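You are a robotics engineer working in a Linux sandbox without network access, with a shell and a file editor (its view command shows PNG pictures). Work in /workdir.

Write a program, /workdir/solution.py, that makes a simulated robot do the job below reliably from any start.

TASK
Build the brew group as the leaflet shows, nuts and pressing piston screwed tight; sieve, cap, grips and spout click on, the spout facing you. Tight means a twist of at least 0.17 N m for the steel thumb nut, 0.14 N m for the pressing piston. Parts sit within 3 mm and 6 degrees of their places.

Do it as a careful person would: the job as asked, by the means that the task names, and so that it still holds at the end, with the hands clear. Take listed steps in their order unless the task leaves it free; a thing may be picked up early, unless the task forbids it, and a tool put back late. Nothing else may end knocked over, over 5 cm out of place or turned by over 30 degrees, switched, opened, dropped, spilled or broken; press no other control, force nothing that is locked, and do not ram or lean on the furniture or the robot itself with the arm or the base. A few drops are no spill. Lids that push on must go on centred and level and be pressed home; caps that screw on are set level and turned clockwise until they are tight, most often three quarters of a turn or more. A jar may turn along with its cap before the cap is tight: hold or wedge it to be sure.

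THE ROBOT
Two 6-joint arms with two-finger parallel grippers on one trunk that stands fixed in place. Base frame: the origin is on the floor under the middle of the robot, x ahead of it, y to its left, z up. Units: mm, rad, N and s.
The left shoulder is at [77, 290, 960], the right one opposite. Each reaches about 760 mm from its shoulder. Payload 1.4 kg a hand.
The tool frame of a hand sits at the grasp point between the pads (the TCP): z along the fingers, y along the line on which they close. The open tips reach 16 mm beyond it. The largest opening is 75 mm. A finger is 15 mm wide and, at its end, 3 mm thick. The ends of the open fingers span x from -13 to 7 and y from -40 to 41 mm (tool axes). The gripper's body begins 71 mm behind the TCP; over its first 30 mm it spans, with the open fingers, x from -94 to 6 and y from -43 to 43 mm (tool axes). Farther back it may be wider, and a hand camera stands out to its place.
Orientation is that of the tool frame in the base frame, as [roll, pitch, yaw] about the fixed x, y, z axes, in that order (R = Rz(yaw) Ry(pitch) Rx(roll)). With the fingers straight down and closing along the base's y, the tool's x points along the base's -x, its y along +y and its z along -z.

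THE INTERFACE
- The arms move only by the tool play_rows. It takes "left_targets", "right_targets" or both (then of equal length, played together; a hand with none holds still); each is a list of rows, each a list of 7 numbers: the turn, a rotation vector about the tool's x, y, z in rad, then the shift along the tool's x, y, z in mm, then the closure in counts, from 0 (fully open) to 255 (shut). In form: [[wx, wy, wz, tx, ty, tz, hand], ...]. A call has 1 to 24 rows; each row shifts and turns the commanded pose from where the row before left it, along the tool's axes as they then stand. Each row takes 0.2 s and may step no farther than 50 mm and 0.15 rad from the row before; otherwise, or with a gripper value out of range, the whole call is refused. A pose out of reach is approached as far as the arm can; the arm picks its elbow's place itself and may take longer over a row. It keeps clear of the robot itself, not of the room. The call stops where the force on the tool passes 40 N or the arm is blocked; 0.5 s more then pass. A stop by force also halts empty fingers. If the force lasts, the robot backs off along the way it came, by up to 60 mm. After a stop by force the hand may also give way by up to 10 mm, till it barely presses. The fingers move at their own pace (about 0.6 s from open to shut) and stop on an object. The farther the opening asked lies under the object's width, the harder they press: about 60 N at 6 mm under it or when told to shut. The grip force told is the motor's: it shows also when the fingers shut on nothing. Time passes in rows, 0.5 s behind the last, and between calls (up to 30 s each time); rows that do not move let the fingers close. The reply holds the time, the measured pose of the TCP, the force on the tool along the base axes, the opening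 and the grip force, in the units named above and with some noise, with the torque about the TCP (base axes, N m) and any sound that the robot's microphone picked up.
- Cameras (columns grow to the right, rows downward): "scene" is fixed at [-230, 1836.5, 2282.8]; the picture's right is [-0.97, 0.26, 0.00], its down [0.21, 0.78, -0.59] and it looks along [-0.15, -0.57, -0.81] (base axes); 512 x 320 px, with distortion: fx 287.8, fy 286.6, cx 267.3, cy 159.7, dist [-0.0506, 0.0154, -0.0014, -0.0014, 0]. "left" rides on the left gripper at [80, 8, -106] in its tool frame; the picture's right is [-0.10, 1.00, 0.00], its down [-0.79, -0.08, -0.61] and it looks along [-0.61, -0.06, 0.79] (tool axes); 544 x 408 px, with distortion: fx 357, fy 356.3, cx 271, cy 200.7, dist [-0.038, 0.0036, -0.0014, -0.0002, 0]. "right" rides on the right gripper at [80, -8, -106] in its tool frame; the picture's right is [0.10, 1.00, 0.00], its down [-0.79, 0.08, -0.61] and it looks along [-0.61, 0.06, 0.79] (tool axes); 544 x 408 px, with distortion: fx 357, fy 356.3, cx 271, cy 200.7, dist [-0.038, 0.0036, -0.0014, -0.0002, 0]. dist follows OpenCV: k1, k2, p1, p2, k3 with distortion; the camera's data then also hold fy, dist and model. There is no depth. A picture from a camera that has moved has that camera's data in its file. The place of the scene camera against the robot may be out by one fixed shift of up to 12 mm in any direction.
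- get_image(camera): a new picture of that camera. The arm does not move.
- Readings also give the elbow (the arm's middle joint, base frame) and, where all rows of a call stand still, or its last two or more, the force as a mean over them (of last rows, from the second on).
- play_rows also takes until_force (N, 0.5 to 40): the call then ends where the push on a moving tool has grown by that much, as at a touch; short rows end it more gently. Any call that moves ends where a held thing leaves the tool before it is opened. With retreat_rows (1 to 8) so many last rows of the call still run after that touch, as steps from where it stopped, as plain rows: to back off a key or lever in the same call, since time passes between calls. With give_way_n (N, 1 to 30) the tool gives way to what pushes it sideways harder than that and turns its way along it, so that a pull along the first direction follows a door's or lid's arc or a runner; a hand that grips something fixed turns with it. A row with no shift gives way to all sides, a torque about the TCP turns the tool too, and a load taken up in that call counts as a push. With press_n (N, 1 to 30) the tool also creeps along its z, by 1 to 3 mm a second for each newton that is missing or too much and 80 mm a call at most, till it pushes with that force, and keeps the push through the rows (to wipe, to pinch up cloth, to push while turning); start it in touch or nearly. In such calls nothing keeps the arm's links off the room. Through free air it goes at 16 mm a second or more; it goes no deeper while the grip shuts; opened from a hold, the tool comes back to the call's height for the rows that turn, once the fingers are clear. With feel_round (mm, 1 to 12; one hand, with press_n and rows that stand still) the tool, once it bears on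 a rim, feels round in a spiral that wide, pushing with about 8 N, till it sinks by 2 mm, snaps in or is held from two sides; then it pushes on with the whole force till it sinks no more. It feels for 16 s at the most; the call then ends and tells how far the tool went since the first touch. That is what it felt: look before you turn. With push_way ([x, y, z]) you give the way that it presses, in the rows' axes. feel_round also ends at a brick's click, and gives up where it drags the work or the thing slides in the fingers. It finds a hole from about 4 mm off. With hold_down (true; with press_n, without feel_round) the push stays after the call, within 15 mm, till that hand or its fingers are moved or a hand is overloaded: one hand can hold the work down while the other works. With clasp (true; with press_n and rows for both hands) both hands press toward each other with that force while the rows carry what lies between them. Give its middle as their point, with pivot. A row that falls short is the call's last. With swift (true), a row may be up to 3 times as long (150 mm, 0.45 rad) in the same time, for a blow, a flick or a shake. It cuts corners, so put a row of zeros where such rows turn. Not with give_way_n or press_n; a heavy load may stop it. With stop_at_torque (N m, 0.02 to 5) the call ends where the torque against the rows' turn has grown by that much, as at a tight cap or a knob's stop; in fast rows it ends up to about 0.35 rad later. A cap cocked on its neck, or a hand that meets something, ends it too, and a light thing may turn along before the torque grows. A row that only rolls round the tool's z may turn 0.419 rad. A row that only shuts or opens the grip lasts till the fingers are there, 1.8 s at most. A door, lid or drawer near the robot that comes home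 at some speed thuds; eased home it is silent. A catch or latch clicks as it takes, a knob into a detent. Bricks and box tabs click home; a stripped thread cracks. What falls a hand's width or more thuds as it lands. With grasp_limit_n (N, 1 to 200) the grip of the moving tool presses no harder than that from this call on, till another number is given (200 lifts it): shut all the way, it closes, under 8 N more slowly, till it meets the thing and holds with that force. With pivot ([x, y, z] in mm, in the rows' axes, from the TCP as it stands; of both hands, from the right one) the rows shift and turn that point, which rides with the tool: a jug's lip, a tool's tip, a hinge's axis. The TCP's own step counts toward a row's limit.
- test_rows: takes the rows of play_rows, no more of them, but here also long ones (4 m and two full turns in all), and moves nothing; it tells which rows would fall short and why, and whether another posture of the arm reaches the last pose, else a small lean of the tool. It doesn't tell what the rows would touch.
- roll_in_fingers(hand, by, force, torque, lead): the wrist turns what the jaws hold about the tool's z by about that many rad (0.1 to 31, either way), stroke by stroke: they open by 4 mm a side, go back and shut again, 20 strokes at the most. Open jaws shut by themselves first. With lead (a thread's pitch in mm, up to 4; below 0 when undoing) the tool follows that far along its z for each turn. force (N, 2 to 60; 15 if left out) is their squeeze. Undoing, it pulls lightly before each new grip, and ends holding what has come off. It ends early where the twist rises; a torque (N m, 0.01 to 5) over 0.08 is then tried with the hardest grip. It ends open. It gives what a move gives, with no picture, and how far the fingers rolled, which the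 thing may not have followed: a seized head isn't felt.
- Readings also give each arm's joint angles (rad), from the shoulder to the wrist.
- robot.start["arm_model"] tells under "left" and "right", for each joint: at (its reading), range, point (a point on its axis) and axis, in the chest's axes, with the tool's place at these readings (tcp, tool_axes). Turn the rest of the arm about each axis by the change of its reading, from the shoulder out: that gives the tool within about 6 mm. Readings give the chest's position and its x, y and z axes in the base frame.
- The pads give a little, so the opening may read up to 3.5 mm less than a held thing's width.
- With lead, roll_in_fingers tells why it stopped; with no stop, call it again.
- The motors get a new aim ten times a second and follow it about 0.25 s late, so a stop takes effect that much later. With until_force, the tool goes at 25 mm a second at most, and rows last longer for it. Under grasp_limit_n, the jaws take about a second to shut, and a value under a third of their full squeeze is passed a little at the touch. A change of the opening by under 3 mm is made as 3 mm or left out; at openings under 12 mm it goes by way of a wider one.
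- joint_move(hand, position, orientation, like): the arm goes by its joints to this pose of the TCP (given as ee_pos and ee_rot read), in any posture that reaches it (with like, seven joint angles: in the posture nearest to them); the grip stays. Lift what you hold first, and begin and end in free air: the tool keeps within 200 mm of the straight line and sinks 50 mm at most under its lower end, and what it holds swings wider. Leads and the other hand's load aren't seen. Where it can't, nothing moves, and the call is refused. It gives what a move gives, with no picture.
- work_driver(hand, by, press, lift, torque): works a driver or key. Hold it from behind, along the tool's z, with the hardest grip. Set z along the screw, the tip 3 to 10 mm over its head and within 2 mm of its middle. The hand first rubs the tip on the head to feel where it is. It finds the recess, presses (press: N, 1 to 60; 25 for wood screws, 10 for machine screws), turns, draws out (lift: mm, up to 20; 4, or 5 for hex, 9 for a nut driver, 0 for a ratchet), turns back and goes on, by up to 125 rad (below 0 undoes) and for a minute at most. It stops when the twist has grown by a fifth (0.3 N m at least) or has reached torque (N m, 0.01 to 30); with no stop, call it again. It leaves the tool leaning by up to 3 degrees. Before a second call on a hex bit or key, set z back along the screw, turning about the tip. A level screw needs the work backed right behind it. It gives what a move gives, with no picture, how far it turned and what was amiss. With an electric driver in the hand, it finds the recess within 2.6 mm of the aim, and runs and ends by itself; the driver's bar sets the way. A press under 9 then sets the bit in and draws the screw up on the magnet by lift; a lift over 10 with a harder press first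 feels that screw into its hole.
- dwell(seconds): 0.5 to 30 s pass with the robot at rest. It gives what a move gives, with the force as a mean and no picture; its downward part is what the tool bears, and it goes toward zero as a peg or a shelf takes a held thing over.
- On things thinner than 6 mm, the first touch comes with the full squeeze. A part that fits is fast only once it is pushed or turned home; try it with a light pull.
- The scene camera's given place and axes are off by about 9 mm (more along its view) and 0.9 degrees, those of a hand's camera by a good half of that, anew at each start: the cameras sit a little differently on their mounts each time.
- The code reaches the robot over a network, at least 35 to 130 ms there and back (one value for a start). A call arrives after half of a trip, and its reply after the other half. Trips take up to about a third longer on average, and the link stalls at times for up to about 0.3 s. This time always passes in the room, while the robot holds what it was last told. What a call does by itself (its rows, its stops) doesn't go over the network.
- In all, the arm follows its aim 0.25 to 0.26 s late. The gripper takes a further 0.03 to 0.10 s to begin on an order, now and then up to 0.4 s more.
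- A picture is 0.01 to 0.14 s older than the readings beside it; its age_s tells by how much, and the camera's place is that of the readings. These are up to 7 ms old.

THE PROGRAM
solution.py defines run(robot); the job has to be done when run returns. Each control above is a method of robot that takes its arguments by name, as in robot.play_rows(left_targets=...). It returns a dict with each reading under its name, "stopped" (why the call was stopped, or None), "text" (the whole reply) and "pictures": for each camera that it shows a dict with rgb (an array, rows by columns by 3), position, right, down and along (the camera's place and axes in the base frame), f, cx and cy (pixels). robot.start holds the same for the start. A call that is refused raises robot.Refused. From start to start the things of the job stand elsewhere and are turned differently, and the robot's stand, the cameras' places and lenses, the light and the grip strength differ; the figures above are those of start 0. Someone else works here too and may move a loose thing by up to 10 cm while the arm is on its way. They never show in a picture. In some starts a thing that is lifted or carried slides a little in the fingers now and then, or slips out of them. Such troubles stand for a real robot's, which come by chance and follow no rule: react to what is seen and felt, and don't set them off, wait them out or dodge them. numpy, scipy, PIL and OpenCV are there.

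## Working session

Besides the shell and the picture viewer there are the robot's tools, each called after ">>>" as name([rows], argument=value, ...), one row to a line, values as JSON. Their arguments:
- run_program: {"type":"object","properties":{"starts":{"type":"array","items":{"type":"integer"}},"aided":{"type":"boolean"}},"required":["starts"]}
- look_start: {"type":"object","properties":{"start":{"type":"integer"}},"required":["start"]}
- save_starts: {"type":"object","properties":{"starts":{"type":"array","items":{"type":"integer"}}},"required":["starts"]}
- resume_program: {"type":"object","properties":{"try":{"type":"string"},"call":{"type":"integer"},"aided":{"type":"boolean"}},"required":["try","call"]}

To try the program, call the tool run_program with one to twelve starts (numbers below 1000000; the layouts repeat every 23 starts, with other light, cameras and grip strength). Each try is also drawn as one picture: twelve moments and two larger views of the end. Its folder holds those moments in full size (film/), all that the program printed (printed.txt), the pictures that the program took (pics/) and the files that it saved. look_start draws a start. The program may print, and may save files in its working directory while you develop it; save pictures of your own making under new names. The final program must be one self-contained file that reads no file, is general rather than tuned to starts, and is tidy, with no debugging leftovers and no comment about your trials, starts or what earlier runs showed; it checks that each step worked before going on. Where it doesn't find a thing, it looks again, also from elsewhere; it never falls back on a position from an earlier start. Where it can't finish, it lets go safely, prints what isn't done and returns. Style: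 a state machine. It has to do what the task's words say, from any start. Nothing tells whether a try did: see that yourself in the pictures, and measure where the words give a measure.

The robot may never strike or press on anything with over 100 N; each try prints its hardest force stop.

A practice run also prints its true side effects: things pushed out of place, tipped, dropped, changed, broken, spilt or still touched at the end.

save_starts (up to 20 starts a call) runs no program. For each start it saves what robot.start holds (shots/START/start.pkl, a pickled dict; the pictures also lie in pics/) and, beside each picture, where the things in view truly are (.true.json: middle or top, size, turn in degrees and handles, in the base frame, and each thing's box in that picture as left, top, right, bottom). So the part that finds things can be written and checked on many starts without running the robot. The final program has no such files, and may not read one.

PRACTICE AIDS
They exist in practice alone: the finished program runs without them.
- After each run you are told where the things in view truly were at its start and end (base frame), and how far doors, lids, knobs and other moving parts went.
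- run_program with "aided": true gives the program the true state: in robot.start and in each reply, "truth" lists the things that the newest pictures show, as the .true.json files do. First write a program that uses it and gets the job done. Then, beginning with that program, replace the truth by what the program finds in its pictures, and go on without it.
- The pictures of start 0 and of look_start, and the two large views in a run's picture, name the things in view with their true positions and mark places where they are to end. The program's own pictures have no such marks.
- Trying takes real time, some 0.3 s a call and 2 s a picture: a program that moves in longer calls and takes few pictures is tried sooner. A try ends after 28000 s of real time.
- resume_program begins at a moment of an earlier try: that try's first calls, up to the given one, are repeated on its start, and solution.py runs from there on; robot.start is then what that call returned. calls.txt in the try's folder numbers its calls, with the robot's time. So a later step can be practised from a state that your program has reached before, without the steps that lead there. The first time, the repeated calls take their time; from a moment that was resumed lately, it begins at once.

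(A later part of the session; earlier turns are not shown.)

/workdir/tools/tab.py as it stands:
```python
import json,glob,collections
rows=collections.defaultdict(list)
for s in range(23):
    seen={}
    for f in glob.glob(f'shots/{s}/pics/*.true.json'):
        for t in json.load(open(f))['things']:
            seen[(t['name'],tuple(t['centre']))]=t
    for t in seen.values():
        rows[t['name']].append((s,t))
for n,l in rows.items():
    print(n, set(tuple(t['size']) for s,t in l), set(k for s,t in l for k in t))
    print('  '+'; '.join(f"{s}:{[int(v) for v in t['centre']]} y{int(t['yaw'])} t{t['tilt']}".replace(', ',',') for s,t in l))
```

```bash
cd /workdir && cat src/h_eyes.py src/i_find.py src/z_dev.py
```

```text
# ---------------------------------------------------------------- pictures from the hands, and calibration

MODEL_NOISE = np.diag(sigmas(0.6, 0.15) ** 2)
COLOURS = {  # weights of the terms in colour_terms
    "table": (18.2, -70.8, 44.8, -2.8, 208.7, 70.9, -8.9, -100.2, -35.8, -0.8),
    "wood": (-0.8, 77.6, -77.9, -13.6, -206.0, -29.4, -6.7, -53.7, 13.2, 5.3),
    "light": (5.6, 50.7, 65.5, 8.6, -115.4, -121.6, -32.8, -1.2, -27.9, -3.9),
    "dark": (-0.5, 19.8, -6.3, 7.0, -129.4, -131.5, -22.9, -24.9, 19.2, 1.0),
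    "green": (-12.2, -104.6, -133.4, 9.6, 116.2, 147.5, 9.5, -10.4, 25.4, -0.9),
    "orange": (15.3, -50.5, -12.8, -17.8, -10.9, -59.7, 51.6, 44.8, 21.6, 2.4),
    "brown": (-24.7, 135.5, 48.4, 7.4, -23.2, 21.3, -32.2, 3.4, -17.4, 1.2),
    "brass": (11.6, -42.2, -17.4, -6.5, -42.9, 106.2, 21.5, 105.0, -14.2, -2.7),
    "blue": (-3.6, -15.2, 51.5, 6.1, 36.1, -150.5, 6.5, 39.0, 35.7, -0.3),
    "red": (-8.9, -0.4, 37.8, 2.0, 166.7, 146.8, 14.3, -2.0, -19.8, -1.3),
}


def colour_features(picture):
    """Red and blue against green, and brightness, all on a log scale."""
    return cv2.transform(np.log(picture.smooth + 8), np.array([[1, -1, 0], [0, -1, 1], [0.3, 0.5, 0.2]]))


def colour_terms(picture, tint):
    u, v, light = cv2.split(colour_features(picture) - np.float32([*tint, 0]))
    d = 6 - light
    u, v = u / d, v / d
    return np.stack([np.ones_like(u), u, v, d, u * u, u * v, u * d, v * v, v * d, d * d])


def table_tint(pictures):
    """The colour of the table as one camera renders it: the greenest dense cluster of hues."""
    colours = np.concatenate([colour_features(picture)[::6, ::6].reshape(-1, 3) for picture in pictures])
    hues = colours[colours[:, 2] > 4.6, :2]
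    tint = np.median(hues[hues[:, 0] <= np.percentile(hues[:, 0], 25)], 0)
    for _ in range(3):
        tint = np.median(hues[(abs(hues - tint) < [0.025, 0.07]).all(1)], 0)
    return tint


class Shot:
    """A picture with the state of the arm that took it."""

    def __init__(self, picture, arm):
        self.picture, self.arm, self.bent, self.width = picture, arm, arm.bent, arm.width
        self.locate()

    def locate(self):
        """Takes up the arm's latest calibration."""
        self.tool = self.arm.true_pose(self.bent)
        self.camera = self.tool @ self.arm.mount

    def view(self, shown, tool=None):
        tool = tool or Link(self.tool)
        fingers = [Shown(solid, [tool, Link(T)], 0) for solid, T in self.arm.shapes(self.width)[:3]]
        return View(self.picture, [tool, Link(self.arm.mount)], [*shown, *fingers])

    def screens(self, things, point, radius):
        """Those of the things that may hide some of a ball from the camera."""
        line = np.linspace(point, self.camera[:3, 3], 30)
        return [thing.shown(0) for thing in things
                if np.linalg.norm(line - thing.middle, axis=1).min() < thing.solid.radius + radius]

    def free(self):
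        """One where the hand does not cover the picture, else zero."""
        free = np.ones((self.picture.height, self.picture.width), np.uint8)
        for solid, T in self.arm.shapes(self.width)[:3]:
            for piece in solid.pieces:
                if isinstance(piece, Hull):
                    pixels = self.picture.project(apply(inv(self.arm.mount) @ T, piece.corners))
                    cv2.fillConvexPoly(free, cv2.convexHull(pixels.round().astype(np.int32)), 0)
        return cv2.erode(free, np.ones((7, 7)), borderValue=0)

    def palette(self):
        odds = np.tensordot(np.float32(list(COLOURS.values())), colour_terms(self.picture, self.arm.tint), 1)
        odds = np.exp((odds - odds.max(0)).clip(-20))
        return dict(zip(COLOURS, (odds * (255 / odds.sum(0))).astype(np.uint8) * self.free))

    def colours(self, *names):
        """For each pixel, how likely it has one of these colours."""
        return sum(self.palette[name] for name in names) / np.float32(255)

    def colours_at(self, pixels, names):
        return sum(self.picture.sample(pixels, self.palette[name]) / 255 for name in names)

    def pixels(self, points):
        return self.picture.project(apply(inv(self.camera).astype(np.float32), np.float32(points)))

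    def floor_points(self, step):
        """Where the rays of a coarse grid of pixels meet the level of the table."""
        pixels = np.stack(np.meshgrid(*[np.arange(step / 2 - 0.5, size, step) for size in self.free.shape[::-1]]), -1)
        rays, eye = self.picture.rays(pixels) @ self.camera[:3, :3].T, self.camera[:3, 3]
        return (eye + rays * (TABLE - eye[2]) / rays[:, 2:].clip(None, -0.01)).reshape(*pixels.shape[:2], 3)

    def uncovered(self, things):
        """One where neither the hand nor one of the things covers the picture."""
        free = self.free.copy()
        for thing in things:
            pixels = self.pixels(apply(thing.T, thing.solid.cloud))
            columns, rows = pixels[self.picture.inside(pixels)].round().astype(int).T
            if len(rows):
                dots = np.ones_like(free)
                dots[rows, columns] = 0
                free &= cv2.erode(dots, None, iterations=1 + int(750 / np.linalg.norm(self.camera[:3, 3] - thing.middle)))
        return free

    def at(self, points, image):
        """What an image of this shot holds at points of the room; its rim stands for all that is out of view."""
        return self.picture.sample(self.pixels(points), image)


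class BoardPicture:
    """A picture in which the only edges are those from wood, inside, to table, outside."""

    def __init__(self, shot):
        self.picture, self.masks = shot.picture, np.dstack([shot.colours("wood"), shot.colours("table")])

    def __getattr__(self, name):
        return getattr(self.picture, name)

    def nearest_edges(self, pixels, normals, reach):
        steps = np.arange(-reach - 6, reach + 7)
        masks = cv2.blur(self.sample(pixels[:, None] + steps[:, None] * normals[:, None], self.masks), (13, 1))
        worth = masks[:, :-12, 0] * masks[:, 12:, 1]
        return steps[6 + worth.argmax(1)], (2 * worth.max(1) - 0.7).clip(0, 1)


def fit_mount(arm, shots):
    """Finds where the camera sits on its hand from the outline of the fingers."""
    nominal = nominal_mount(arm.hand)
    outlines = [(shot.picture, *finger_outline(arm.hand, shot.width)) for shot in shots]

    def traced(picture, points, tangents, mount):
        pixels, onward = picture.project(apply(inv(mount), [points, points + 0.05 * tangents]))
        return pixels, unit((onward - pixels)[:, ::-1] * [1, -1])

    span = np.arange(-12, 12.1, 1.5)
    shifts, scores = np.array(list(itertools.product(span, span, 1.6 * span))), 0
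    for picture, points, tangents in outlines:
        field = picture.sample(picture.project(apply(inv(nominal), points) - shifts[:, None]), picture.field(3))
        scores = scores + (field * doubled(traced(picture, points, tangents, nominal)[1])).sum((1, 2))
    mount = nominal @ pose(shifts[scores.argmax()])
    for reach in (8, 6, 4, 3, 2, 1.5, 1.5):
        normal = np.diag(sigmas((3, 3, 6), 0.3) ** -2)
        pull = normal @ offset(mount, nominal)
        for outline in outlines:
            pixels, normals = traced(*outline, mount)
            miss, clear = outline[0].nearest_edges(pixels, normals, reach)
            J = np.array([((traced(*outline, nudge(mount, 1e-4 * e))[0] - pixels) * normals).sum(1) for e in np.eye(6)]) / 1e-4
            weighted = J * outline[0].inside(pixels) * clear ** 2 / (1 + (miss / (0.4 * reach)) ** 2)
            normal, pull = normal + weighted @ J.T, pull + weighted @ miss
        mount = nudge(mount, np.linalg.solve(normal, pull))
    arm.mount = mount


def colour_plan(shots, name):
    """For each cell of the plan, the share of the pictures that show a colour there, and their number."""
    seen = sum(shot.at(PLAN, shot.free) for shot in shots)
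    return sum(shot.at(PLAN, shot.colours(name)) for shot in shots) / (seen + 0.3), seen


def rough_boards(shots):
    """Where the two boards lie, to a few centimetres."""
    (wood, _), (table, _) = colour_plan(shots, "wood"), colour_plan(shots, "table")
    score = cv2.blur(wood - 3 * table, (67, 73)) + 3 * cv2.blur(table, (93, 97))
    score[(PLAN[..., 0] < 340) | (PLAN[..., 0] > 620)] = -9
    boards = []
    for kind, low, high in (("parts board", 150, 520), ("fittings board", -420, -40)):
        band = np.where((PLAN[..., 1] > low) & (PLAN[..., 1] < high), score, -9)
        boards.append(Thing(kind, pose(PLAN.reshape(-1, 3)[band.argmax()])))
    return boards


class Sighting:
    """Where one picture puts the hand against a landmark, and how surely."""

    def __init__(self, shot, landmark, others, reaches, picture=None):
        self.shot, self.landmark = shot, landmark
        tool, item = Link(shot.tool, sigmas(8, 3)), landmark.shown()
        view = shot.view([item] + [thing.shown(0) for thing in others if thing is not landmark], tool)
        view.picture = picture or shot.picture
        fit([view], reaches, 200)
        self.support, self.count = view.support(item)
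        self.tool = inv(landmark.T) @ tool.T
        self.weight = np.linalg.inv(np.linalg.cholesky(tool.covariance * reaches[-1] ** 2 + MODEL_NOISE))


def calibrate(arms, sightings):
    """Adjusts the arms' errors and the landmarks' places until they agree with the sightings."""
    landmarks = {sighting.landmark: sighting.landmark.T for sighting in sightings}
    groups = [[sighting for sighting in sightings if sighting.shot.arm is arm] for arm in arms]
    start = np.ravel([(arm.errors - ERROR_MEAN) / ERROR_SPREAD for arm in arms])

    def misses(x):
        for (landmark, T), move in zip(landmarks.items(), x[len(start):].reshape(-1, 3)):
            landmark.T = T @ standing(50 * move[0], 50 * move[1], 0, 0.2 * move[2])
        found = [x]
        for arm, group, errors in zip(arms, groups, x[:len(start)].reshape(len(arms), -1)):
            arm.calibrate(ERROR_MEAN + errors * ERROR_SPREAD)
            if group:
                twists = offset([s.landmark.T @ s.tool for s in group], arm.true_pose(np.array([s.shot.bent for s in group])))
                found += [s.weight @ twist for s, twist in zip(group, twists)]
        return np.concatenate(found)

    misses(least_squares(misses, np.r_[start, np.zeros(3 * len(landmarks))], loss="soft_l1", f_scale=2, ftol=1e-4).x)


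# ---------------------------------------------------------------- finding things

LYING_FLAT, LYING_ANYHOW = sigmas((5, 5, 0.1), (0.1, 0.1, 12)), sigmas((5, 5, 2), (8, 8, 12))


def painted(kind, points):
    """Which points of a part bear its telling colour."""
    if kind == "head plate":
        return np.hypot(points[:, 0], points[:, 1]) > 19.5
    return points[:, 2] > (31 if kind == "locking pin" else -1)


@functools.cache
def probes(kind, count=48):
    """Points spread evenly over a part's coloured faces."""
    cloud = SOLIDS[kind].cloud[painted(kind, SOLIDS[kind].cloud)]
    chosen, gaps = [], np.linalg.norm(cloud - cloud.mean(0), axis=1) + 1000
    for _ in range(count):
        chosen.append(cloud[gaps.argmax()])
        gaps = np.minimum(gaps, np.linalg.norm(cloud - chosen[-1], axis=1))
    return np.array(chosen)


def lean_of(kind, T):
    lean = angle_between(T[:3, 2], Z)
    return min(lean, np.pi - lean) if kind in EITHER_WAY_UP else lean


def likeness(kind, shot, view, item):
    """How well a picture bears out a fitted part (0 to 1), and the number of edge points that tell."""
    edges = view.edges(item, 200)
    if len(edges[0]) < 10:
        return 0.0, 0
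    _, pixels, normals = view.traced(item, edges)
    miss, clear = shot.picture.nearest_edges(pixels, normals, 2)
    on_edge = np.average(clear * np.exp(-(miss / 1.2) ** 2), weights=np.where(edges[3], 1, 0.4))
    rim = edges[3] & painted(kind, edges[0])
    eye = apply(inv(chained(item.links)), chained(view.camera)[:3, 3])
    beside = edges[0] + 1.5 * edges[2]
    rim[rim] = ~item.solid.hides((2 * beside - eye)[rim], eye)
    inside, outside = shot.colours_at([pixels - 2 * normals, pixels + 2.5 * normals], PAINT[kind])
    return (on_edge + ((inside - outside) * rim).sum() / (rim.sum() + 3)) / 2, len(pixels)


def fit_thing(kind, T, shots, others, spread, reaches=(6, 5, 4, 3, 2, 1.5)):
    """Fits a part near a pose to some pictures. Gives its likeness and pose."""
    solid = SOLIDS[kind]
    place = Link(pose(apply(T, solid.middle)), spread)
    item = Shown(solid, [place, Link(inv(place.T) @ T)])
    views = [shot.view([item] + shot.screens(others, place.T[:3, 3], solid.radius), Link(shot.tool, sigmas(0.25, 0.02)))
             for shot in shots]
    fit(views, reaches, 160)
    scores, counts = np.transpose([likeness(kind, shot, view, item) for shot, view in zip(shots, views)])
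    counts *= [(300 / np.linalg.norm(shot.camera[:3, 3] - place.T[:3, 3])) ** 2 for shot in shots]
    return scores @ counts / (counts.sum() + 10), chained(item.links)


class Search:
    """Looks for things in a set of pictures: by their colours first, then by their edges."""

    def __init__(self, bench, shots, known):
        self.bench, self.shots, self.known = bench, shots, list(known)
        self.free = {shot: shot.uncovered(known) & ~on_plan(bench.foreign, shot.floor_points(4)).repeat(4, 0).repeat(4, 1)
                     for shot in shots}
        self.votes = {}

    def add(self, thing):
        self.known.append(thing)
        for shot in self.shots:
            self.free[shot] &= shot.uncovered([thing])

    def evidence(self, points, shots):
        """The share of the pictures that show the colour sought at each point."""
        votes = sum(np.float32(shot.at(points, self.votes[shot])) for shot in shots)
        return votes[..., 0] / (votes[..., 1] + 75)

    def best_shots(self, point, radius, most):
        """Near and clear views of a place, from different sides."""
        points = point + 0.5 * radius * np.array(list(itertools.product((-1, 0, 1), (-1, 0, 1), [0])))
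        ways = np.array([shot.camera[:3, 3] - point for shot in self.shots])
        worth = np.array([shot.at(points, self.free[shot]).mean() for shot in self.shots]) / np.linalg.norm(ways, axis=1)
        chosen = []
        while len(chosen) < most and worth.max() > 1 / 1500:
            chosen.append(worth.argmax())
            worth *= (0.5 + np.linalg.norm(unit(ways) - unit(ways[chosen[-1]]), axis=1)).clip(0, 1)
            worth[chosen] = 0
        return [self.shots[k] for k in chosen]

    def spots(self, kind, count, near, within):
        """Where the colour of a part is densest."""
        solid, ground = SOLIDS[kind], self.bench.ground(PLAN)[..., None] - TABLE
        size = np.ptp(solid.extremes, axis=0)
        levels = [self.evidence(PLAN + (ground + z) * Z, self.shots) for z in np.arange(7, np.clip(size[2], 8, 60), 13)]
        density = cv2.GaussianBlur(sum(np.power(levels, 3)), (0, 0), np.sort(size)[1] / 3 / CELL)
        density[self.bench.foreign | (np.linalg.norm(PLAN[..., :2] - near[:2], axis=2) > within)] = 0
        for _ in range(count):
            peak = np.unravel_index(density.argmax(), density.shape)
            if density[peak] > 0.015:
                yield PLAN[peak] + ground[peak] * Z
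            density[np.linalg.norm(PLAN - PLAN[peak], axis=2) < solid.radius + 10] = 0

    def best_cover(self, kind, T, reach, yaws, shots):
        """Of the poses round T, the one that covers most of the colour sought."""
        points = apply(T, probes(kind))
        centre, span = points.mean(0), np.linspace(-reach, reach, 5)
        moves = np.array([shift(x, y) @ pose(centre) for x in span for y in span])[:, None]
        moves = (moves @ np.array([turn(Z, yaw * DEG) @ pose(-centre) for yaw in yaws])).reshape(-1, 4, 4)
        cover = (self.evidence(points @ moves[:, :3, :3].transpose(0, 2, 1) + moves[:, None, :3, 3], shots) ** 2).mean(1)
        return cover.max(), moves[cover.argmax()] @ T

    def guesses(self, kind, spot, shots):
        """The likeliest poses near a spot, over all the ways that a part can lie."""
        radius, found = SOLIDS[kind].radius, []
        around = spot + radius * np.array(list(itertools.product(*[np.linspace(-0.6, 0.6, 9)] * 2, [0])))
        levels = np.arange(self.bench.ground(around).min(), 757, 7.7) if self.bench.uneven(around) else spot[2:]
        for rest in rests(kind):
            yaws = np.arange(0, 360 / len(symmetries(kind)) if abs(rest[2, 2]) > 0.99 else 360, 15)
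            centred = pose((spot - apply(rest, probes(kind)).mean(0)) * [1, 1, 0]) @ rest
            for sector, level in itertools.product(np.array_split(yaws, -(-len(yaws) // 12)), levels):
                _, T = self.best_cover(kind, shift(z=level) @ centred, 3 + radius / 4, sector, shots)
                cover, T = self.best_cover(kind, T, 1 + radius / 12, (-5, 0, 5), shots)
                found.append((cover * (1 - 0.06 * lean_of(kind, T)), T))
        found.sort(key=first, reverse=True)
        return [T for cover, T in found[:6] if cover > max(0.06, 0.75 * found[0][0])]

    def fitted(self, kind, T, shots):
        """A guess fitted as it lies flat, or as it leans where there is something to lean on."""
        reaches = (12, 9) * (SOLIDS[kind].radius > 50).item() + (6, 5, 4, 3, 2, 1.5)
        score, T = fit_thing(kind, T, shots, self.known, LYING_FLAT, reaches)
        points = apply(T, SOLIDS[kind].cloud)
        if kind != "base" and self.bench.uneven(points):
            leaning = fit_thing(kind, T, shots, self.known, LYING_ANYHOW, (6, 6) + reaches)
            score, T = leaning if leaning[0] > score + 0.03 else (score, T)
        elif abs(points[:, 2].min() - self.bench.ground(points).min()) > 4:
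            score -= 0.3
        return score - 0.03 * lean_of(kind, T) * (kind != "locking pin"), T

    def find(self, kind, near=np.zeros(3), within=2000):
        """The likeness and pose of the best match for a part."""
        self.votes = {shot: np.dstack([sum(shot.palette[name] for name in PAINT[kind]) * free, 255 * free])
                      for shot, free in self.free.items()}
        best = 0.0, None
        for spot in self.spots(kind, 7, near, within):
            shots = self.best_shots(spot + SOLIDS[kind].radius / 3 * Z, SOLIDS[kind].radius, 4)
            fits = [self.fitted(kind, T, shots) for T in self.guesses(kind, spot, shots)] if shots else []
            trace('     ', kind, spot, len(shots), [(round(s, 2), round(lean_of(kind, T) / DEG)) for s, T in fits], level=2)
            best = max([best, *fits], key=first)
            if best[0] > 0.6:
                break
        return best


# development hooks (stripped by the build)
import pickle, sys, time
LOG = []
VERBOSE = 1
np.set_printoptions(legacy='1.25')
def trace(*a, level=1):
    if level <= VERBOSE: print('%6.1f' % time.process_time(), *[np.round(x, 2).tolist() if isinstance(x, (np.ndarray, float, np.floating)) else x for x in a], flush=True)
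def trace_call(arm, r):
    extra = [l for l in r['text'].split('\n') if l and not l.startswith(('left_', 'right_', 'time', 'chest', 'left joints', 'right joints'))]
    if extra or r['stopped']: trace('   !', arm.hand, r['time'], r['stopped'], str(extra)[:330])
```

```bash
cd /workdir && cat solution.py tools/dev.py tools/devrun.py tools/par.sh fitm/cal5.py fitm/det1.py; python3 tools/tab.py | head -50
```

```text
exec(open('/workdir/tools/devrun.py').read())
SURVEY = ((-25, 300, -15, 0, -15), (0, 270, -10, 15, 0), (28, 290, -15, -12, -10), (50, 320, -5, 0, 25),
          (50, 420, 5, 10, -30), (32, 430, -10, 0, 75), (22, 380, -2, -12, 0), (0, 410, 0, 0, 20), (-22, 420, 5, -10, -10),
          (-12, 500, 22, 0, 25), (8, 470, 0, 12, -75), (14, 510, 22, 0, -15), (38, 510, 22, -8, -25))
def hand_pose(p,heading,pitch,lean=0): return pose(p)@turn(Z,heading)@turn(X,lean)@turn(Y,np.pi-pitch)
def around(h,az,r,pitch,lean,roll,z=930):
    s=-SIDE[h]; a=s*az*DEG+(13*DEG if h=='right' else 0)
    return hand_pose([*(SHOULDERS[h][:2]+r*np.array([np.cos(a),np.sin(a)])),z],a+s*roll*DEG,pitch*DEG,s*lean*DEG)
def run(robot):
    sys.stdout=open('out.txt','w',buffering=1)
    b=Body(robot); L=[]
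    def pic(a,tag):
        r=robot.get_image(camera=a.hand); d=dict(r['pictures'][a.hand]); d['rgb']=cv2.imencode('.png',d['rgb'])[1]
        L.append(dict(hand=a.hand,tag=tag,q=a.q,bent=a.bent,width=a.width,pic=d,truth=r.get('truth'),oq=b.other(a).bent,ow=b.other(a).width))
    for h in HANDS:
        a=b.arms[h]; b.rest(a); b.follow(a,[a.joints_for(around(h,-25,270,0,0,0,960))])
    for h in HANDS:
        a=b.arms[h]
        for k,v in enumerate(SURVEY):
            b.follow(a,[a.joints_for(around(h,*v))],closure=closure_for(12)); pic(a,'s')
            if k in (3,6): b.grip(a,75 if k==3 else 45); pic(a,'m'); b.grip(a,12)
        b.follow(a,[a.joints_for(around(h,-25,270,0,0,0,960))])
    pickle.dump(L,open('S.pkl','wb'))
"""dev helpers: loads src/*.py into one namespace"""
import os
os.environ.setdefault('OMP_NUM_THREADS','1'); os.environ.setdefault('OPENBLAS_NUM_THREADS','1')
import glob,pickle,json,time,sys
for _f in sorted(glob.glob('/workdir/src/*.py')): exec(compile(open(_f).read(),_f,'exec'))
np.set_printoptions(suppress=True,linewidth=170,precision=2)
def camT(d): return pose(d['position'],Rotation.from_matrix(np.c_[d['right'],d['down'],d['along']]).as_matrix())
def toolT(s,h): return pose(s[h+'_ee_pos'],Rotation.from_euler('xyz',s[h+'_ee_rot']).as_matrix())
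def overlay(view,sc=2,crop=None,items=None,gamma=0.7,pad=25,size=None,text=None):
    im=(255*(view.picture.rgb[...,::-1]/255.)**gamma).astype(np.uint8); P=[]
    for it in (items if items is not None else [i for i in view.shown if i.weight]):
        e=view.edges(it,3000)
        if len(e[0]): P.append((view.traced(it,e)[1],e[3]))
    x0,y0,x1,y1=0,0,544,408
    if crop is not None:
        c=view.picture.project(apply(inv(chained(view.camera))@chained(crop.links),crop.solid.extremes)).clip(0,[544,408])
        m=(c.min(0)+c.max(0))/2; r=int(max(np.ptp(c,axis=0))/2+pad); x0,y0=int(m[0]-r),int(m[1]-r); x1,y1=x0+2*r,y0+2*r
        im=cv2.copyMakeBorder(im,400,400,400,400,0)[y0+400:y1+400,x0+400:x1+400]
        if size: sc=size/(2*r)
    im=cv2.resize(im,(round((x1-x0)*sc),round((y1-y0)*sc)),interpolation=cv2.INTER_CUBIC)
    for px,rim in P:
        for p,r in zip(((px-[x0,y0]+0.5)*sc).astype(int),rim):
            if 0<=p[0]<im.shape[1] and 0<=p[1]<im.shape[0]: im[p[1]:p[1]+1+(sc>2.5),p[0]:p[0]+1+(sc>2.5)]=(0,255,0) if r else (255,0,255)
    im=im[::-1,::-1].copy()
    if text: cv2.putText(im,text,(3,13),0,0.45,(0,0,0),3); cv2.putText(im,text,(3,13),0,0.45,(0,255,255),1)
    return im
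def sheet(ims,cols,name='/workdir/pics/a.png'):
    ims=list(ims)
    while len(ims)%cols: ims.append(ims[0]*0)
    cv2.imwrite(name,np.vstack([np.hstack(ims[i:i+cols]) for i in range(0,len(ims),cols)]))
def load(run):
    _,pics,start=pickle.load(open(f'/workdir/runs/{run}/log.pkl','rb')); truth={}
    for r in [start]+pics:
        for t in r['truth']: truth.setdefault(t['name'],{})[tuple(t['centre'])]=t
    return pics,start,{k:list(v.values()) for k,v in truth.items()}
def truthT(t): return shift(*t['centre'][:2],t['foot_top_z'][0])@turn(Z,t['yaw']*DEG)
def coarse(view,link,reach=48,rolls=(-6,-4,-2,0,2,4,6),step=3):
    """turn the camera link so that the edges match"""
    best=None; T0=link.T.copy(); E=[(it,view.edges(it,150)) for it in view.shown if it.weight]
    for r in rolls:
        link.T=T0@turn(Z,r*DEG)
        tr=[view.traced(it,e) for it,e in E if len(e[0])]
        if not tr: link.T=T0; return 0
        px=np.concatenate([t[1] for t in tr]); n=np.concatenate([t[2] for t in tr])
        s,sc=view.best_shift(px,n,reach,step)
        if best is None or sc>best[0]:
            a,b=view.picture.rays([px.mean(0),px.mean(0)+s]); best=sc,link.T@pose(R=swing(b,a))
    link.T=best[1]; return best[0]
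def fit_params(build,P,free,views,items,rounds=(3,2,2,1.5,1.5,1.5),psig=1.0):
    """joint fit of shape parameters and links; items: Shown objects that use build(P)"""
    for reach in rounds:
        S=build(P)
        for it in items: it.solid=S
        Sp=[build({**P,k:P[k]+0.01}) for k in free]
        links={id(l):l for v in views for it in v.shown if it.weight for l in v.camera+it.links if l.information is not None}
        slots={k:slice(6*i,6*i+6) for i,k in enumerate(links)}; n=6*len(links); N=n+len(free)
        H=np.zeros((N,N)); g=np.zeros(N); H[n:,n:]=np.eye(len(free))/psig**2*5; tot=[]
        for k,l in links.items(): H[slots[k],slots[k]]+=l.information; g[slots[k]]+=l.information@offset(l.T,l.prior)
        for v in views:
            for it in v.shown:
                if not it.weight: continue
                e=v.edges(it,2000)
                if len(e[0])<5: continue
                pts,px,nm=v.traced(it,e); miss,clear=v.picture.nearest_edges(px,nm,reach)
                flat=nm*v.picture.f/pts[:,2:]; C=chained(v.camera)
                pulls=np.c_[flat,-(flat*pts[:,:2]).sum(1)/pts[:,2]]@C[:3,:3].T; J=np.zeros((len(miss),N))
                for sg,ch in ((1,it.links),(-1,v.camera)):
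                    for l,c in chain_columns(ch,apply(C,pts),pulls): J[:,slots[id(l)]]+=sg*c
                w=it.weight*clear**2/(1+(miss/(0.4*reach))**2)
                if any(it is i for i in items):
                    T=chained(it.links); eye=apply(inv(T),C[:3,3])
                    for k,s in enumerate(Sp):
                        allp=np.concatenate([s.creases[:,0]]+[pc.outline(rows,eye)[0] for pc,rows in s.flanks])
                        d,i=cKDTree(allp).query(e[0]); dp=(allp[i]-e[0])*(d<0.05)[:,None]/0.01
                        J[:,n+k]=((dp@T[:3,:3].T)*pulls).sum(1)
                    tot.append((np.sum(w*miss**2),w.sum()))
                u=np.flatnonzero(abs(J).sum(0)); Ju=J[:,u]; H[np.ix_(u,u)]+=(Ju.T*w)@Ju; g[u]+=(Ju.T*w)@miss
        d=np.linalg.solve(H,g)
        for k,l in links.items(): l.T=nudge(l.T,d[slots[k]])
        for k,name in enumerate(free): P[name]+=d[n+k]
    sd=np.sqrt(np.diag(np.linalg.inv(H)))[n:]; tot=np.sum(tot,0)
    print('rms %.2f'%np.sqrt(tot[0]/tot[1]),', '.join(f'{k}={P[k]:.2f}'+('?' if s>0.2 else '') for k,s in zip(free,sd)))
    S=build(P)
    for it in items: it.solid=S
    return P
KIND={'brew group base':'base','coffee sieve':'sieve','brew cylinder':'cylinder','long spring':'spring','steel thumb nut':'thumb nut','valve plunger':'plunger','valve cap':'cap','coffee spout':'spout','release grip':'grip','brew group parts board':'parts board','brew group fittings board':'fittings board'}
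def load_survey(run):
    L=pickle.load(open(f'/workdir/runs/{run}/S.pkl','rb')); st=pickle.load(open('/workdir/shots/0/start.pkl','rb'))
    arms={h:Arm(h,st) for h in HANDS}; shots=[]; truth={}
    for r in L:
        d=dict(r['pic']); d['rgb']=cv2.imdecode(d['rgb'],1); s=Shot(Picture(d),arms[r['hand']]); s.bent,s.width,s.tag=r['bent'],r['width'],r['tag']; shots.append(s)
        for t in r['truth'] or []: truth[KIND.get(t['name'],t['name']),tuple(np.round(np.array(t['centre'])/4))]=t
    return list(arms.values()),shots,[(k[0],t) for k,t in truth.items()]
def calibrated(st):
    arms,shots,truth=load_survey(f'014_start{st}' if st<10 else f'015_start{st}'); A,B=pickle.load(open(f'/workdir/fitm/S{st}.pkl','rb'))
    for a,(e,m,t) in zip(arms,A): a.calibrate(e); a.mount,a.tint=m,t
    for s in shots: s.locate()
    return arms,[s for s in shots if s.tag=='s'],truth,[Thing(k,T) for k,T in zip(('parts board','fittings board','base'),B)]
def truth_thing(k,t):
    return Thing(k,standing(*t['centre'],t['yaw']*DEG)@turn(X,np.pi/2*(k=='locking pin'))@pose(-SOLIDS[k].middle))
import os
os.environ['OMP_NUM_THREADS']='1'; os.environ['OPENBLAS_NUM_THREADS']='1'
exec(open('/workdir/tools/dev.py').read())
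cv2.setNumThreads(1)
#!/bin/bash
# par.sh script args... : splits the args over two processes
s=$1; shift; a=(); b=(); i=0
for x in "$@"; do if (( i%2==0 )); then a+=($x); else b+=($x); fi; i=$((i+1)); done
python3 $s "${a[@]}" > /tmp/a.txt 2>&1 & python3 $s "${b[@]}" > /tmp/b.txt 2>&1; wait; cat /tmp/a.txt /tmp/b.txt
import sys; sys.path.insert(0,'/workdir/tools')
from dev import *
_c=calibrate
def calibrate(a,S):
    _c(a,S)
    for s in shots: s.locate()
for st in map(int,sys.argv[1:]):
    t0=time.time(); arms,shots,truth=load_survey(f'014_start{st}' if st<10 else f'015_start{st}')
    for a in arms:
        own=[s for s in shots if s.arm is a]; fit_mount(a,[own[k] for k in (2,4,7,8)]); a.tint=table_tint([s.picture for s in own])
    shots=[s for s in shots if s.tag=='s']; t1=time.time()
    for s in shots: s.locate()
    boards=rough_boards(shots); tr=dict(truth)
    def show(t): print(t,[(b.T[:2,3]-tr[b.kind]['centre'][:2]).round(1).tolist()+[round(yaw_of(b.T)/DEG-90-tr[b.kind]['yaw'],1)] for b in boards if b.kind in tr],[(a.errors[3:6]*1000).round().tolist() for a in arms],round(time.time()-t0,1))
    show(f'{st} rough'); B=[BoardPicture(s) for s in shots]
    for reach in (50,25,10):
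        S=[Sighting(s,b,[],(reach,reach),p) for s,p in zip(shots,B) for b in boards]; calibrate(arms,[s for s in S if s.count>20])
    show(' wood')
    base=Thing('base',truthT(tr['base'])); l=Link(base.T,sigmas((9,9,.01),(.01,.01,3))); fit([s.view([Shown(base.solid,[l])]) for s in shots],(10,10,6,6,4,3),150); base.T=l.T
    for reach in ((5,4,3,2),(3,2,1.5,1.5)):
        S=[Sighting(s,b,[base],reach) for s in shots for b in boards+[base]]; S=[s for s in S if s.count>20 and s.support>.35]; calibrate(arms,S)
    show(' fine')
    for a in arms:
        R=[];D=[]
        for s in S:
            if s.shot.arm is a:
                R.append(np.linalg.norm(s.weight@offset(s.landmark.T@s.tool,s.shot.tool)))
                it=s.landmark.shown(); v=s.shot.view([it]); e=v.edges(it); p0,px,n=v.traced(it,e); v.camera[0].T=s.landmark.T@s.tool
                D.append(np.sqrt(np.mean((((v.traced(it,e)[1]-px)*n).sum(1)*p0[:,2]/357)**2)))
        print('  ',a.hand,(a.errors*([1000]*6+[1]*3+[1000]*2)).round(1),len(R),'chi',np.percentile(R,[50,90]),'mm',np.percentile(D,[50,90]),offset(nominal_mount(a.hand),a.mount)*[1,1,1,57,57,57])
    pickle.dump(([(a.errors,a.mount,a.tint) for a in arms],[b.T for b in boards+[base]]),open(f'/workdir/fitm/S{st}.pkl','wb'))
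import sys; exec(open('/workdir/tools/devrun.py').read())
VERBOSE=int(os.environ.get('V',1)); ALL=os.environ.get('ALL')
for st in map(int,sys.argv[1:]):
    arms,shots,truth,B=calibrated(st); bench=Bench(B[:2],*colour_plan(shots,'table')); S=Search(bench,shots,[]); t0=time.time(); out=[]
    for kind in PAINT:
        for n in range(2 if kind in('spring','side frame','thumb nut','grip') else 1):
            sc,T=S.find(kind)
            if T is None: out.append(f'\n   {kind} NONE'); continue
            th=Thing(kind,T); c=[(np.linalg.norm(th.middle-t['centre']),t) for k,t in truth if k==kind]
            if sc>.3: S.add(th)
            if not c: out.append(f'{kind[:4]} {sc:.2f}?'); continue
            d,t=min(c,key=first); tilt=angle_between(T[:3,2],Z)/DEG
            if kind in EITHER_WAY_UP: tilt=min(tilt,180-tilt)
            dy=wrap(yaw_of(T)/DEG-t['yaw'],360/len(symmetries(kind))) if kind in NOT_ROUND else 0
            dt=0 if kind=='locking pin' else tilt-t['tilt']
            out.append(f"\n   {kind} {sc:.2f} d={(th.middle-t['centre']).round().astype(int).tolist()} tilt {tilt:.0f}/{t['tilt']} dyaw {dy:.0f}\n" if d>4 or abs(dt)>8 or abs(wrap(dy,180 if kind=='base' else 360))>5 or ALL else f'{kind[:4]} {sc*100:.0f}')
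    print(st,f'{time.time()-t0:.0f}s',' '.join(sorted(out,key=lambda o:o[0]=='\n')).replace('\n \n','\n').rstrip(),flush=True)
brew group base {(184.0, 124.0, 140.0)} {'name', 'tilt', 'foot_top_z', 'size', 'box', 'yaw', 'centre'}
  0:[516,55,810] y93 t0; 1:[570,60,810] y-83 t0; 2:[544,133,810] y-7 t0; 3:[511,91,810] y-168 t0; 4:[500,126,810] y166 t0; 5:[521,151,810] y50 t0; 6:[590,129,810] y165 t0; 7:[507,104,810] y5 t0; 8:[557,31,810] y-94 t0; 9:[498,22,810] y4 t0; 10:[585,3,810] y-78 t0; 11:[543,93,810] y167 t0; 12:[486,-39,810] y-2 t0; 13:[490,94,810] y12 t0; 14:[556,34,810] y-173 t0; 15:[542,-2,810] y85 t0; 16:[489,-8,810] y-73 t0; 17:[526,109,810] y-59 t0; 18:[510,7,810] y-179 t0; 19:[571,4,810] y2 t0
ejector piston {(38.0, 38.0, 45.0)} {'name', 'tilt', 'foot_top_z', 'size', 'box', 'yaw', 'centre'}
  0:[293,207,770] y35 t0; 1:[414,240,770] y176 t0; 2:[560,503,770] y-165 t0; 3:[334,336,762] y108 t0; 4:[336,258,770] y15 t0; 5:[357,306,770] y-29 t0; 6:[371,357,770] y175 t0; 7:[338,268,762] y-123 t0; 8:[369,239,770] y165 t0; 9:[325,537,754] y-45 t65; 10:[391,218,770] y-112 t0; 11:[442,243,770] y165 t0; 12:[349,44,762] y-129 t0; 13:[386,241,770] y-89 t0; 14:[475,414,770] y-153 t0; 15:[392,238,770] y82 t0; 16:[366,189,770] y-61 t0; 17:[371,231,762] y-91 t0; 18:[295,179,762] y43 t0; 19:[397,257,770] y-63 t0
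locking pin {(14.0, 60.0, 14.0)} {'name', 'tilt', 'foot_top_z', 'size', 'box', 'yaw', 'centre'}
  0:[341,305,755] y-91 t0; 1:[346,317,755] y102 t90; 2:[369,316,755] y-50 t0; 3:[513,503,755] y63 t0; 4:[381,345,755] y-92 t0; 5:[319,390,755] y-22 t0; 6:[518,552,755] y107 t0; 7:[670,256,747] y-164 t0; 8:[611,178,747] y93 t0; 9:[411,406,755] y61 t0; 11:[411,322,755] y120 t0; 12:[328,263,748] y71 t13; 13:[674,343,747] y51 t120; 14:[393,250,755] y-91 t0; 15:[587,390,755] y-63 t0; 16:[397,236,755] y-88 t0; 17:[385,356,755] y-91 t0; 18:[310,282,755] y-115 t0
piston ring {(39.0, 39.0, 6.0)} {'name', 'tilt', 'foot_top_z', 'size', 'box', 'yaw', 'centre'}
  0:[332,370,758] y-91 t0; 1:[369,368,758] y-91 t0; 2:[385,390,758] y-85 t0; 3:[386,405,758] y-90 t0; 4:[373,410,758] y-92 t0; 5:[336,455,758] y-90 t0; 6:[358,448,758] y-84 t0; 7:[386,405,758] y-90 t0; 8:[386,355,758] y-90 t0; 9:[297,297,758] y-85 t0; 10:[357,298,758] y-83 t0; 11:[416,395,758] y-86 t0; 12:[396,271,758] y-91 t0; 13:[384,366,758] y-89 t0; 14:[385,315,758] y-91 t0; 15:[426,305,758] y-88 t0; 16:[385,301,758] y-88 t0; 17:[376,421,758] y-91 t0; 18:[336,355,758] y-90 t0; 19:[421,317,758] y-92 t0
brew cylinder {(96.0, 52.0, 44.0)} {'name', 'tilt', 'foot_top_z', 'size', 'box', 'yaw', 'centre'}
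  0:[430,256,770] y85 t0; 1:[488,246,770] y91 t0; 2:[486,277,770] y84 t0; 3:[495,274,770] y-95 t0; 4:[484,310,770] y-78 t0; 5:[426,355,770] y-90 t0; 6:[468,345,770] y-27 t0; 7:[476,305,770] y-90 t0; 8:[510,279,770] y-84 t0; 9:[399,173,770] y7 t0; 10:[459,209,770] y-83 t0; 11:[513,302,770] y-86 t0; 12:[491,150,770] y-152 t0; 13:[495,282,770] y61 t0; 14:[473,213,770] y-91 t0; 15:[527,176,770] y7 t0; 16:[478,203,770] y-88 t0; 17:[465,320,770] y-91 t0; 18:[426,255,770] y-90 t0; 19:[511,168,770] y-32 t0
long spring {(14.0, 14.0, 58.0)} {'name', 'tilt', 'foot_top_z', 'size', 'box', 'yaw', 'centre'}
  0:[422,364,777] y-91 t0; 0:[422,424,777] y-91 t0; 1:[459,362,777] y-91 t0; 1:[460,422,777] y-91 t0; 2:[470,452,777] y-85 t0; 3:[476,400,777] y-90 t0; 3:[476,460,777] y-90 t0; 4:[463,402,777] y-92 t0; 4:[464,462,777] y-92 t0; 5:[426,450,777] y-90 t0; 6:[448,452,777] y-84 t0; 6:[442,512,777] y-84 t0; 7:[476,400,777] y-90 t0; 7:[476,460,777] y-90 t0; 8:[476,410,777] y-90 t0; 9:[387,299,777] y-85 t0; 9:[383,359,777] y-85 t0; 10:[440,363,777] y-83 t0; 11:[506,397,777] y-86 t0; 11:[501,457,777] y-86 t0; 12:[486,264,777] y-91 t0; 12:[487,324,777] y-91 t0; 13:[475,363,777] y-89 t0; 13:[474,423,777] y-89 t0; 14:[476,368,777] y-91 t0; 15:[516,303,777] y-88 t0; 15:[514,363,777] y-88 t0; 16:[475,298,777] y-88 t0; 16:[473,358,777] y-88 t0; 17:[466,415,777] y-91 t0; 17:[467,475,777] y-91 t0; 18:[426,350,777] y-90 t0; 18:[426,410,777] y-90 t0; 19:[513,369,777] y-92 t0
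side frame {(6.0, 52.0, 106.0)} {'name', 'tilt', 'foot_top_z', 'size', 'box', 'yaw', 'centre'}
  0:[527,358,801] y-91 t0; 0:[526,268,801] y-91 t0; 1:[564,356,801] y-91 t0; 1:[563,266,801] y-91 t0; 2:[580,395,801] y-85 t0; 2:[587,306,801] y-85 t0; 3:[581,395,801] y-90 t0; 3:[581,305,801] y-90 t0; 4:[567,394,801] y-92 t0; 4:[565,304,801] y-92 t0; 5:[531,445,801] y-90 t0; 5:[531,355,801] y-90 t0; 6:[553,459,801] y-84 t0; 6:[562,369,801] y-84 t0; 7:[581,395,801] y-90 t0; 7:[581,305,801] y-90 t0; 8:[581,345,801] y-90 t0; 8:[581,255,801] y-90 t0; 9:[492,303,801] y-85 t0; 9:[500,213,801] y-85 t0; 10:[552,311,801] y-83 t0; 10:[563,221,801] y-83 t0; 11:[611,400,801] y-86 t0; 11:[618,310,801] y-86 t0; 12:[591,257,801] y-91 t0; 12:[590,167,801] y-91 t0; 13:[580,360,801] y-89 t0; 13:[581,270,801] y-89 t0; 14:[579,301,801] y-91 t0; 14:[578,211,801] y-91 t0; 15:[621,301,801] y-88 t0; 15:[623,211,801] y-88 t0; 16:[580,296,801] y-88 t0; 16:[583,207,801] y-88 t0; 17:[571,409,801] y-91 t0; 17:[570,319,801] y-91 t0; 18:[531,345,801] y-90 t0; 18:[531,255,801] y-90 t0; 19:[616,301,801] y-92 t0; 19:[613,211,801] y-92 t0
head plate {(152.0, 56.0, 14.0)} {'name', 'tilt', 'foot_top_z', 'size', 'box', 'yaw', 'centre'}
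  0:[594,-229,754] y-75 t9; 1:[626,-251,759] y-103 t16; 2:[587,-111,763] y-72 t6; 3:[609,-97,761] y-31 t7; 4:[583,-81,761] y178 t11; 5:[541,-90,763] y-90 t0; 6:[592,-90,763] y-89 t0; 7:[591,-140,763] y-90 t0; 8:[634,-164,759] y-67 t10; 9:[561,-241,763] y-106 t0; 10:[601,-230,763] y90 t0; 11:[698,-184,755] y78 t16; 12:[591,-290,763] y-90 t0; 13:[633,-101,757] y-64 t7; 14:[615,-291,760] y-71 t10; 15:[635,-233,763] y-86 t0; 16:[649,-150,755] y-97 t17; 17:[628,-228,761] y77 t4; 18:[586,-254,760] y103 t10; 19:[686,-280,760] y21 t10
valve plunger {(12.0, 12.0, 30.0)} {'name', 'tilt', 'foot_top_z', 'size', 'box', 'yaw', 'centre'}
  0:[348,-74,746] y-172 t90; 1:[516,-364,763] y3 t0; 2:[435,-83,763] y-96 t0; 3:[384,-181,763] y-20 t0; 4:[406,-239,763] y42 t0; 5:[360,-64,763] y105 t0; 6:[382,-193,763] y89 t0; 7:[358,-105,763] y58 t0; 9:[303,-254,763] y143 t0; 11:[475,-45,763] y-44 t0; 12:[736,-328,755] y169 t0; 13:[638,-317,763] y-86 t0; 14:[390,-165,763] y52 t0; 16:[394,-144,763] y57 t0; 17:[391,-267,763] y94 t0; 18:[569,-82,755] y176 t0; 19:[449,-375,763] y-48 t0
coffee sieve {(38.0, 38.0, 7.0)} {'name', 'tilt', 'foot_top_z', 'size', 'box', 'yaw', 'centre'}
  0:[333,440,758] y-91 t0; 1:[370,438,758] y-91 t0; 2:[379,460,758] y-85 t0; 3:[386,475,758] y-90 t0; 4:[375,480,758] y-92 t0; 6:[351,518,758] y-84 t0; 8:[386,425,758] y-90 t0; 9:[292,367,758] y-85 t0; 10:[349,367,758] y-83 t0; 11:[410,465,758] y-86 t0; 12:[398,341,758] y-91 t0; 13:[383,436,758] y-89 t0; 14:[386,385,758] y-91 t0; 15:[423,375,758] y-88 t0; 16:[383,370,758] y-88 t0; 17:[377,491,758] y-91 t0; 18:[336,425,758] y-90 t0; 19:[423,387,758] y-92 t0
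steel thumb nut {(25.0, 25.0, 15.0)} {'name', 'tilt', 'foot_top_z', 'size', 'box', 'yaw', 'centre'}
  0:[425,-163,755] y60 t0; 0:[497,-141,755] y-100 t0; 1:[535,-172,755] y-14 t0; 1:[557,-112,755] y-163 t0; 2:[483,-115,755] y86 t0; 2:[494,-173,755] y72 t0; 3:[471,-66,755] y-19 t0; 3:[501,-125,755] y-89 t0; 4:[481,-109,755] y-90 t0; 4:[494,-170,755] y0 t0; 5:[436,-22,755] y-70 t0; 6:[479,-36,755] y-5 t0; 6:[502,-87,755] y-89 t0; 7:[532,-53,755] y42 t0; 7:[524,-153,755] y31 t0; 8:[510,-146,755] y81 t0; 9:[439,-290,755] y-144 t0; 9:[440,-245,755] y-1 t0; 10:[479,-224,755] y33 t0; 10:[531,-225,755] y-4 t0; 11:[503,-133,755] y-127 t0; 12:[480,-200,755] y-121 t0; 12:[521,-244,755] y178 t0; 13:[494,-138,755] y-107 t0; 13:[492,-206,755] y-33 t0; 14:[473,-193,755] y33 t0; 14:[522,-218,755] y-165 t0; 16:[532,-182,755] y15 t0; 16:[486,-194,755] y-39 t0; 17:[548,-68,755] y90 t0; 17:[553,-149,755] y164 t0; 18:[486,-149,755] y77 t0; 18:[508,-205,755] y-168 t0
pressing piston {(46.0, 46.0, 60.0)} {'name', 'tilt', 'foot_top_z', 'size', 'box', 'yaw', 'centre'}
  0:[443,-299,778] y-153 t0; 1:[509,-309,778] y-23 t0; 2:[491,-224,778] y-96 t0; 5:[422,-231,778] y161 t0; 6:[488,-226,778] y109 t0; 7:[501,-210,778] y-90 t0; 8:[465,-327,778] y115 t0; 9:[494,-370,778] y-174 t0; 10:[525,-305,778] y91 t0; 11:[559,-281,778] y-44 t0; 12:[518,-364,778] y-9 t0; 13:[462,-302,778] y-35 t0; 14:[474,-329,778] y81 t0; 15:[623,-362,778] y23 t0; 16:[474,-378,778] y-163 t0; 17:[511,-205,778] y-95 t0; 18:[462,-311,778] y-18 t0; 19:[543,-345,778] y-121 t0
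valve cap {(24.0, 24.0, 24.0)} {'name', 'tilt', 'foot_top_z', 'size', 'box', 'yaw', 'centre'}
  0:[379,-335,760] y-162 t0; 1:[401,-51,752] y144 t0; 2:[359,-128,760] y-119 t0; 3:[385,-233,760] y-75 t0; 4:[432,-184,760] y27 t0; 5:[267,-75,750] y-167 t131; 6:[422,-190,760] y144 t0; 7:[442,-196,760] y136 t0; 8:[390,-325,760] y149 t0; 9:[359,-396,760] y31 t0; 10:[376,-230,760] y80 t0; 12:[410,-439,760] y41 t0; 13:[337,-90,752] y-55 t0; 14:[445,-391,760] y-102 t0; 15:[474,-281,760] y-49 t0; 16:[334,-209,752] y-6 t0; 17:[335,-254,752] y5 t0; 18:[376,-180,760] y-36 t0; 19:[376,-294,752] y112 t85
coffee spout {(16.0, 40.0, 19.0)} {'name', 'tilt', 'foot_top_z', 'size', 'box', 'yaw', 'centre'}
  2:[353,-276,757] y66 t0; 3:[372,-22,746] y-179 t90; 5:[308,-179,757] y64 t0; 8:[425,-170,757] y70 t0; 10:[426,-355,757] y152 t0; 14:[329,-185,749] y-85 t0; 15:[430,-385,757] y154 t0
release grip {(14.0, 30.0, 15.0)} {'name', 'tilt', 'foot_top_z', 'size', 'box', 'yaw', 'centre'}
  4:[363,-199,755] y11 t0; 5:[305,19,753] y-4 t21; 5:[312,-144,755] y-88 t0; 7:[550,-285,755] y162 t0; 8:[327,-246,747] y11 t90; 10:[532,-384,755] y-66 t0; 10:[374,-286,755] y-20 t0; 11:[639,-25,747] y-31 t90; 15:[497,-138,754] y-7 t27; 15:[432,-196,755] y148 t0; 19:[481,-143,755] y-21 t0
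brew group parts board {(270.0, 290.0, 30.0)} {'name', 'tilt', 'foot_top_z', 'size', 'box', 'yaw', 'centre'}
  8:[491,325,755] y-90 t0; 11:[523,373,755] y-86 t0; 19:[525,284,755] y-92 t0
brew group fittings board {(270.0, 290.0, 17.0)} {'name', 'tilt', 'foot_top_z', 'size', 'yaw', 'centre'}
  19:[541,-271,748] y-89 t0
trim ring {(40.0, 40.0, 6.0)} {'name', 'tilt', 'foot_top_z', 'size', 'box', 'yaw', 'centre'}
  19:[631,470,758] y-90 t0
```

View /workdir/start0/pics/000_scene.png

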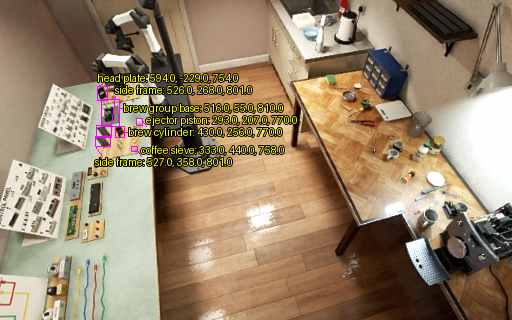

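```bash
cd /workdir && ls pics | head -50; ls runs | tr '\n' ' '; df -h . | tail -1; cat tools/mont.py tools/mlog.py; cat fitm/mos.py
```

```text
a.png
a1.png
a2.png
b.png
c.png
d.png
002_start1 003_start0 004_start1 005_start1 005_start2 005_start3 005_start4 006_start1 006_start12 006_start3 006_start5 006_start8 007_start1 007_start12 007_start14 007_start16 007_start7 007_start9 008_start12 009_start1 010_start1 011_start1 012_start1 012_start7 013_start1 014_start0 014_start1 014_start2 014_start3 014_start4 014_start5 014_start6 014_start7 014_start8 014_start9 /dev/vda        252G  2.3G   79G   3% /
import sys,cv2,numpy as np
# usage: mont.py out cols scale files...
out,cols,sc=sys.argv[1],int(sys.argv[2]),float(sys.argv[3])
ims=[]
for f in sys.argv[4:]:
    im=cv2.imread(f)
    if im.shape[0]==408: im=im[::-1,::-1].copy()
    else: im=cv2.resize(im,(544,408))
    im=cv2.resize(im,None,fx=sc,fy=sc,interpolation=cv2.INTER_CUBIC if sc>1 else cv2.INTER_AREA)
    cv2.putText(im,f.split('/')[-1][:-4],(4,14),0,0.5,(0,255,255),1)
    ims.append(im)
while len(ims)%cols: ims.append(ims[0]*0)
cv2.imwrite(out,np.vstack([np.hstack(ims[i:i+cols]) for i in range(0,len(ims),cols)]))
import sys,cv2,numpy as np,pickle
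# mlog.py log.pkl cols scale crop prefix...
_,pics,_=pickle.load(open(sys.argv[1],'rb'));cols=int(sys.argv[2]);sc=float(sys.argv[3]);cr=eval(sys.argv[4])
ims=[]
for i,r in enumerate(pics):
    if not r.get('tag','').startswith(tuple(sys.argv[5:]) or ''): continue
    im=r['pictures'][r['cam']]['rgb'][::-1,::-1,::-1]
    if cr: im=im[cr[1]:cr[3],cr[0]:cr[2]]
    im=(255*(im/255.)**0.75).astype(np.uint8)
    im=cv2.resize(im,None,fx=sc,fy=sc,interpolation=cv2.INTER_CUBIC)
    cv2.putText(im,f"{i} {r.get('tag','')}",(4,14),0,0.5,(0,255,255),1); ims.append(im)
while len(ims)%cols: ims.append(ims[0]*0)
cv2.imwrite('/workdir/pics/a.png',np.vstack([np.hstack(ims[i:i+cols]) for i in range(0,len(ims),cols)]))
import sys; exec(open('/workdir/tools/devrun.py').read())
ims=[]
C=np.array([(120,200,120),(60,150,200),(255,255,255),(60,60,60),(0,255,0),(0,120,255),(30,50,120),(0,255,255),(255,0,0),(0,0,255)],np.float32)
for st in map(int,sys.argv[1:]):
    arms,shots,truth,B=calibrated(st); G=np.stack(np.meshgrid(np.arange(900,150,-2.5),np.arange(800,-650,-2.5),[744.],indexing='ij'),-1)[:,:,0]
    W=sum(s.at(G,s.free) for s in shots)+.01
    im=sum(sum(s.at(G,s.colours(n))[...,None]*c for n,c in zip(COLOURS,C)) for s in shots)/W[...,None]; im=im.astype(np.uint8)
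    for x in range(200,900,100): cv2.putText(im,str(x),(0,int((900-x)/2.5)+3),0,.35,(255,0,255))
    for y in range(-600,800,200): cv2.putText(im,str(y),(int((800-y)/2.5)-10,297),0,.35,(255,0,255))
    ims.append(im)
sheet(ims,3)
```

```bash
cd /workdir && ls runs/014_start0 runs/014_start0/pics | head -50; python3 tools/mont.py pics/a.png 5 0.6 $(ls runs/014_start0/pics/*left*.png | head -15) && python3 tools/mont.py pics/b.png 5 0.6 $(ls runs/014_start0/pics/*right*.png | head -15)
```

```text
runs/014_start0:
S.pkl
calls.txt
film
film.png
out.txt
pics
printed.txt
solution.py

runs/014_start0/pics:
000_left.json
000_left.png
000_right.json
000_right.png
000_scene.json
000_scene.png
007_left.json
007_left.png
009_left.json
009_left.png
012_left.json
012_left.png
014_left.json
014_left.png
016_left.json
016_left.png
020_left.json
020_left.png
023_left.json
023_left.png
025_left.json
025_left.png
027_left.json
027_left.png
031_left.json
031_left.png
033_left.json
033_left.png
036_left.json
036_left.png
038_left.json
038_left.png
041_left.json
041_left.png
043_left.json
043_left.png
047_right.json
047_right.png
049_right.json
```

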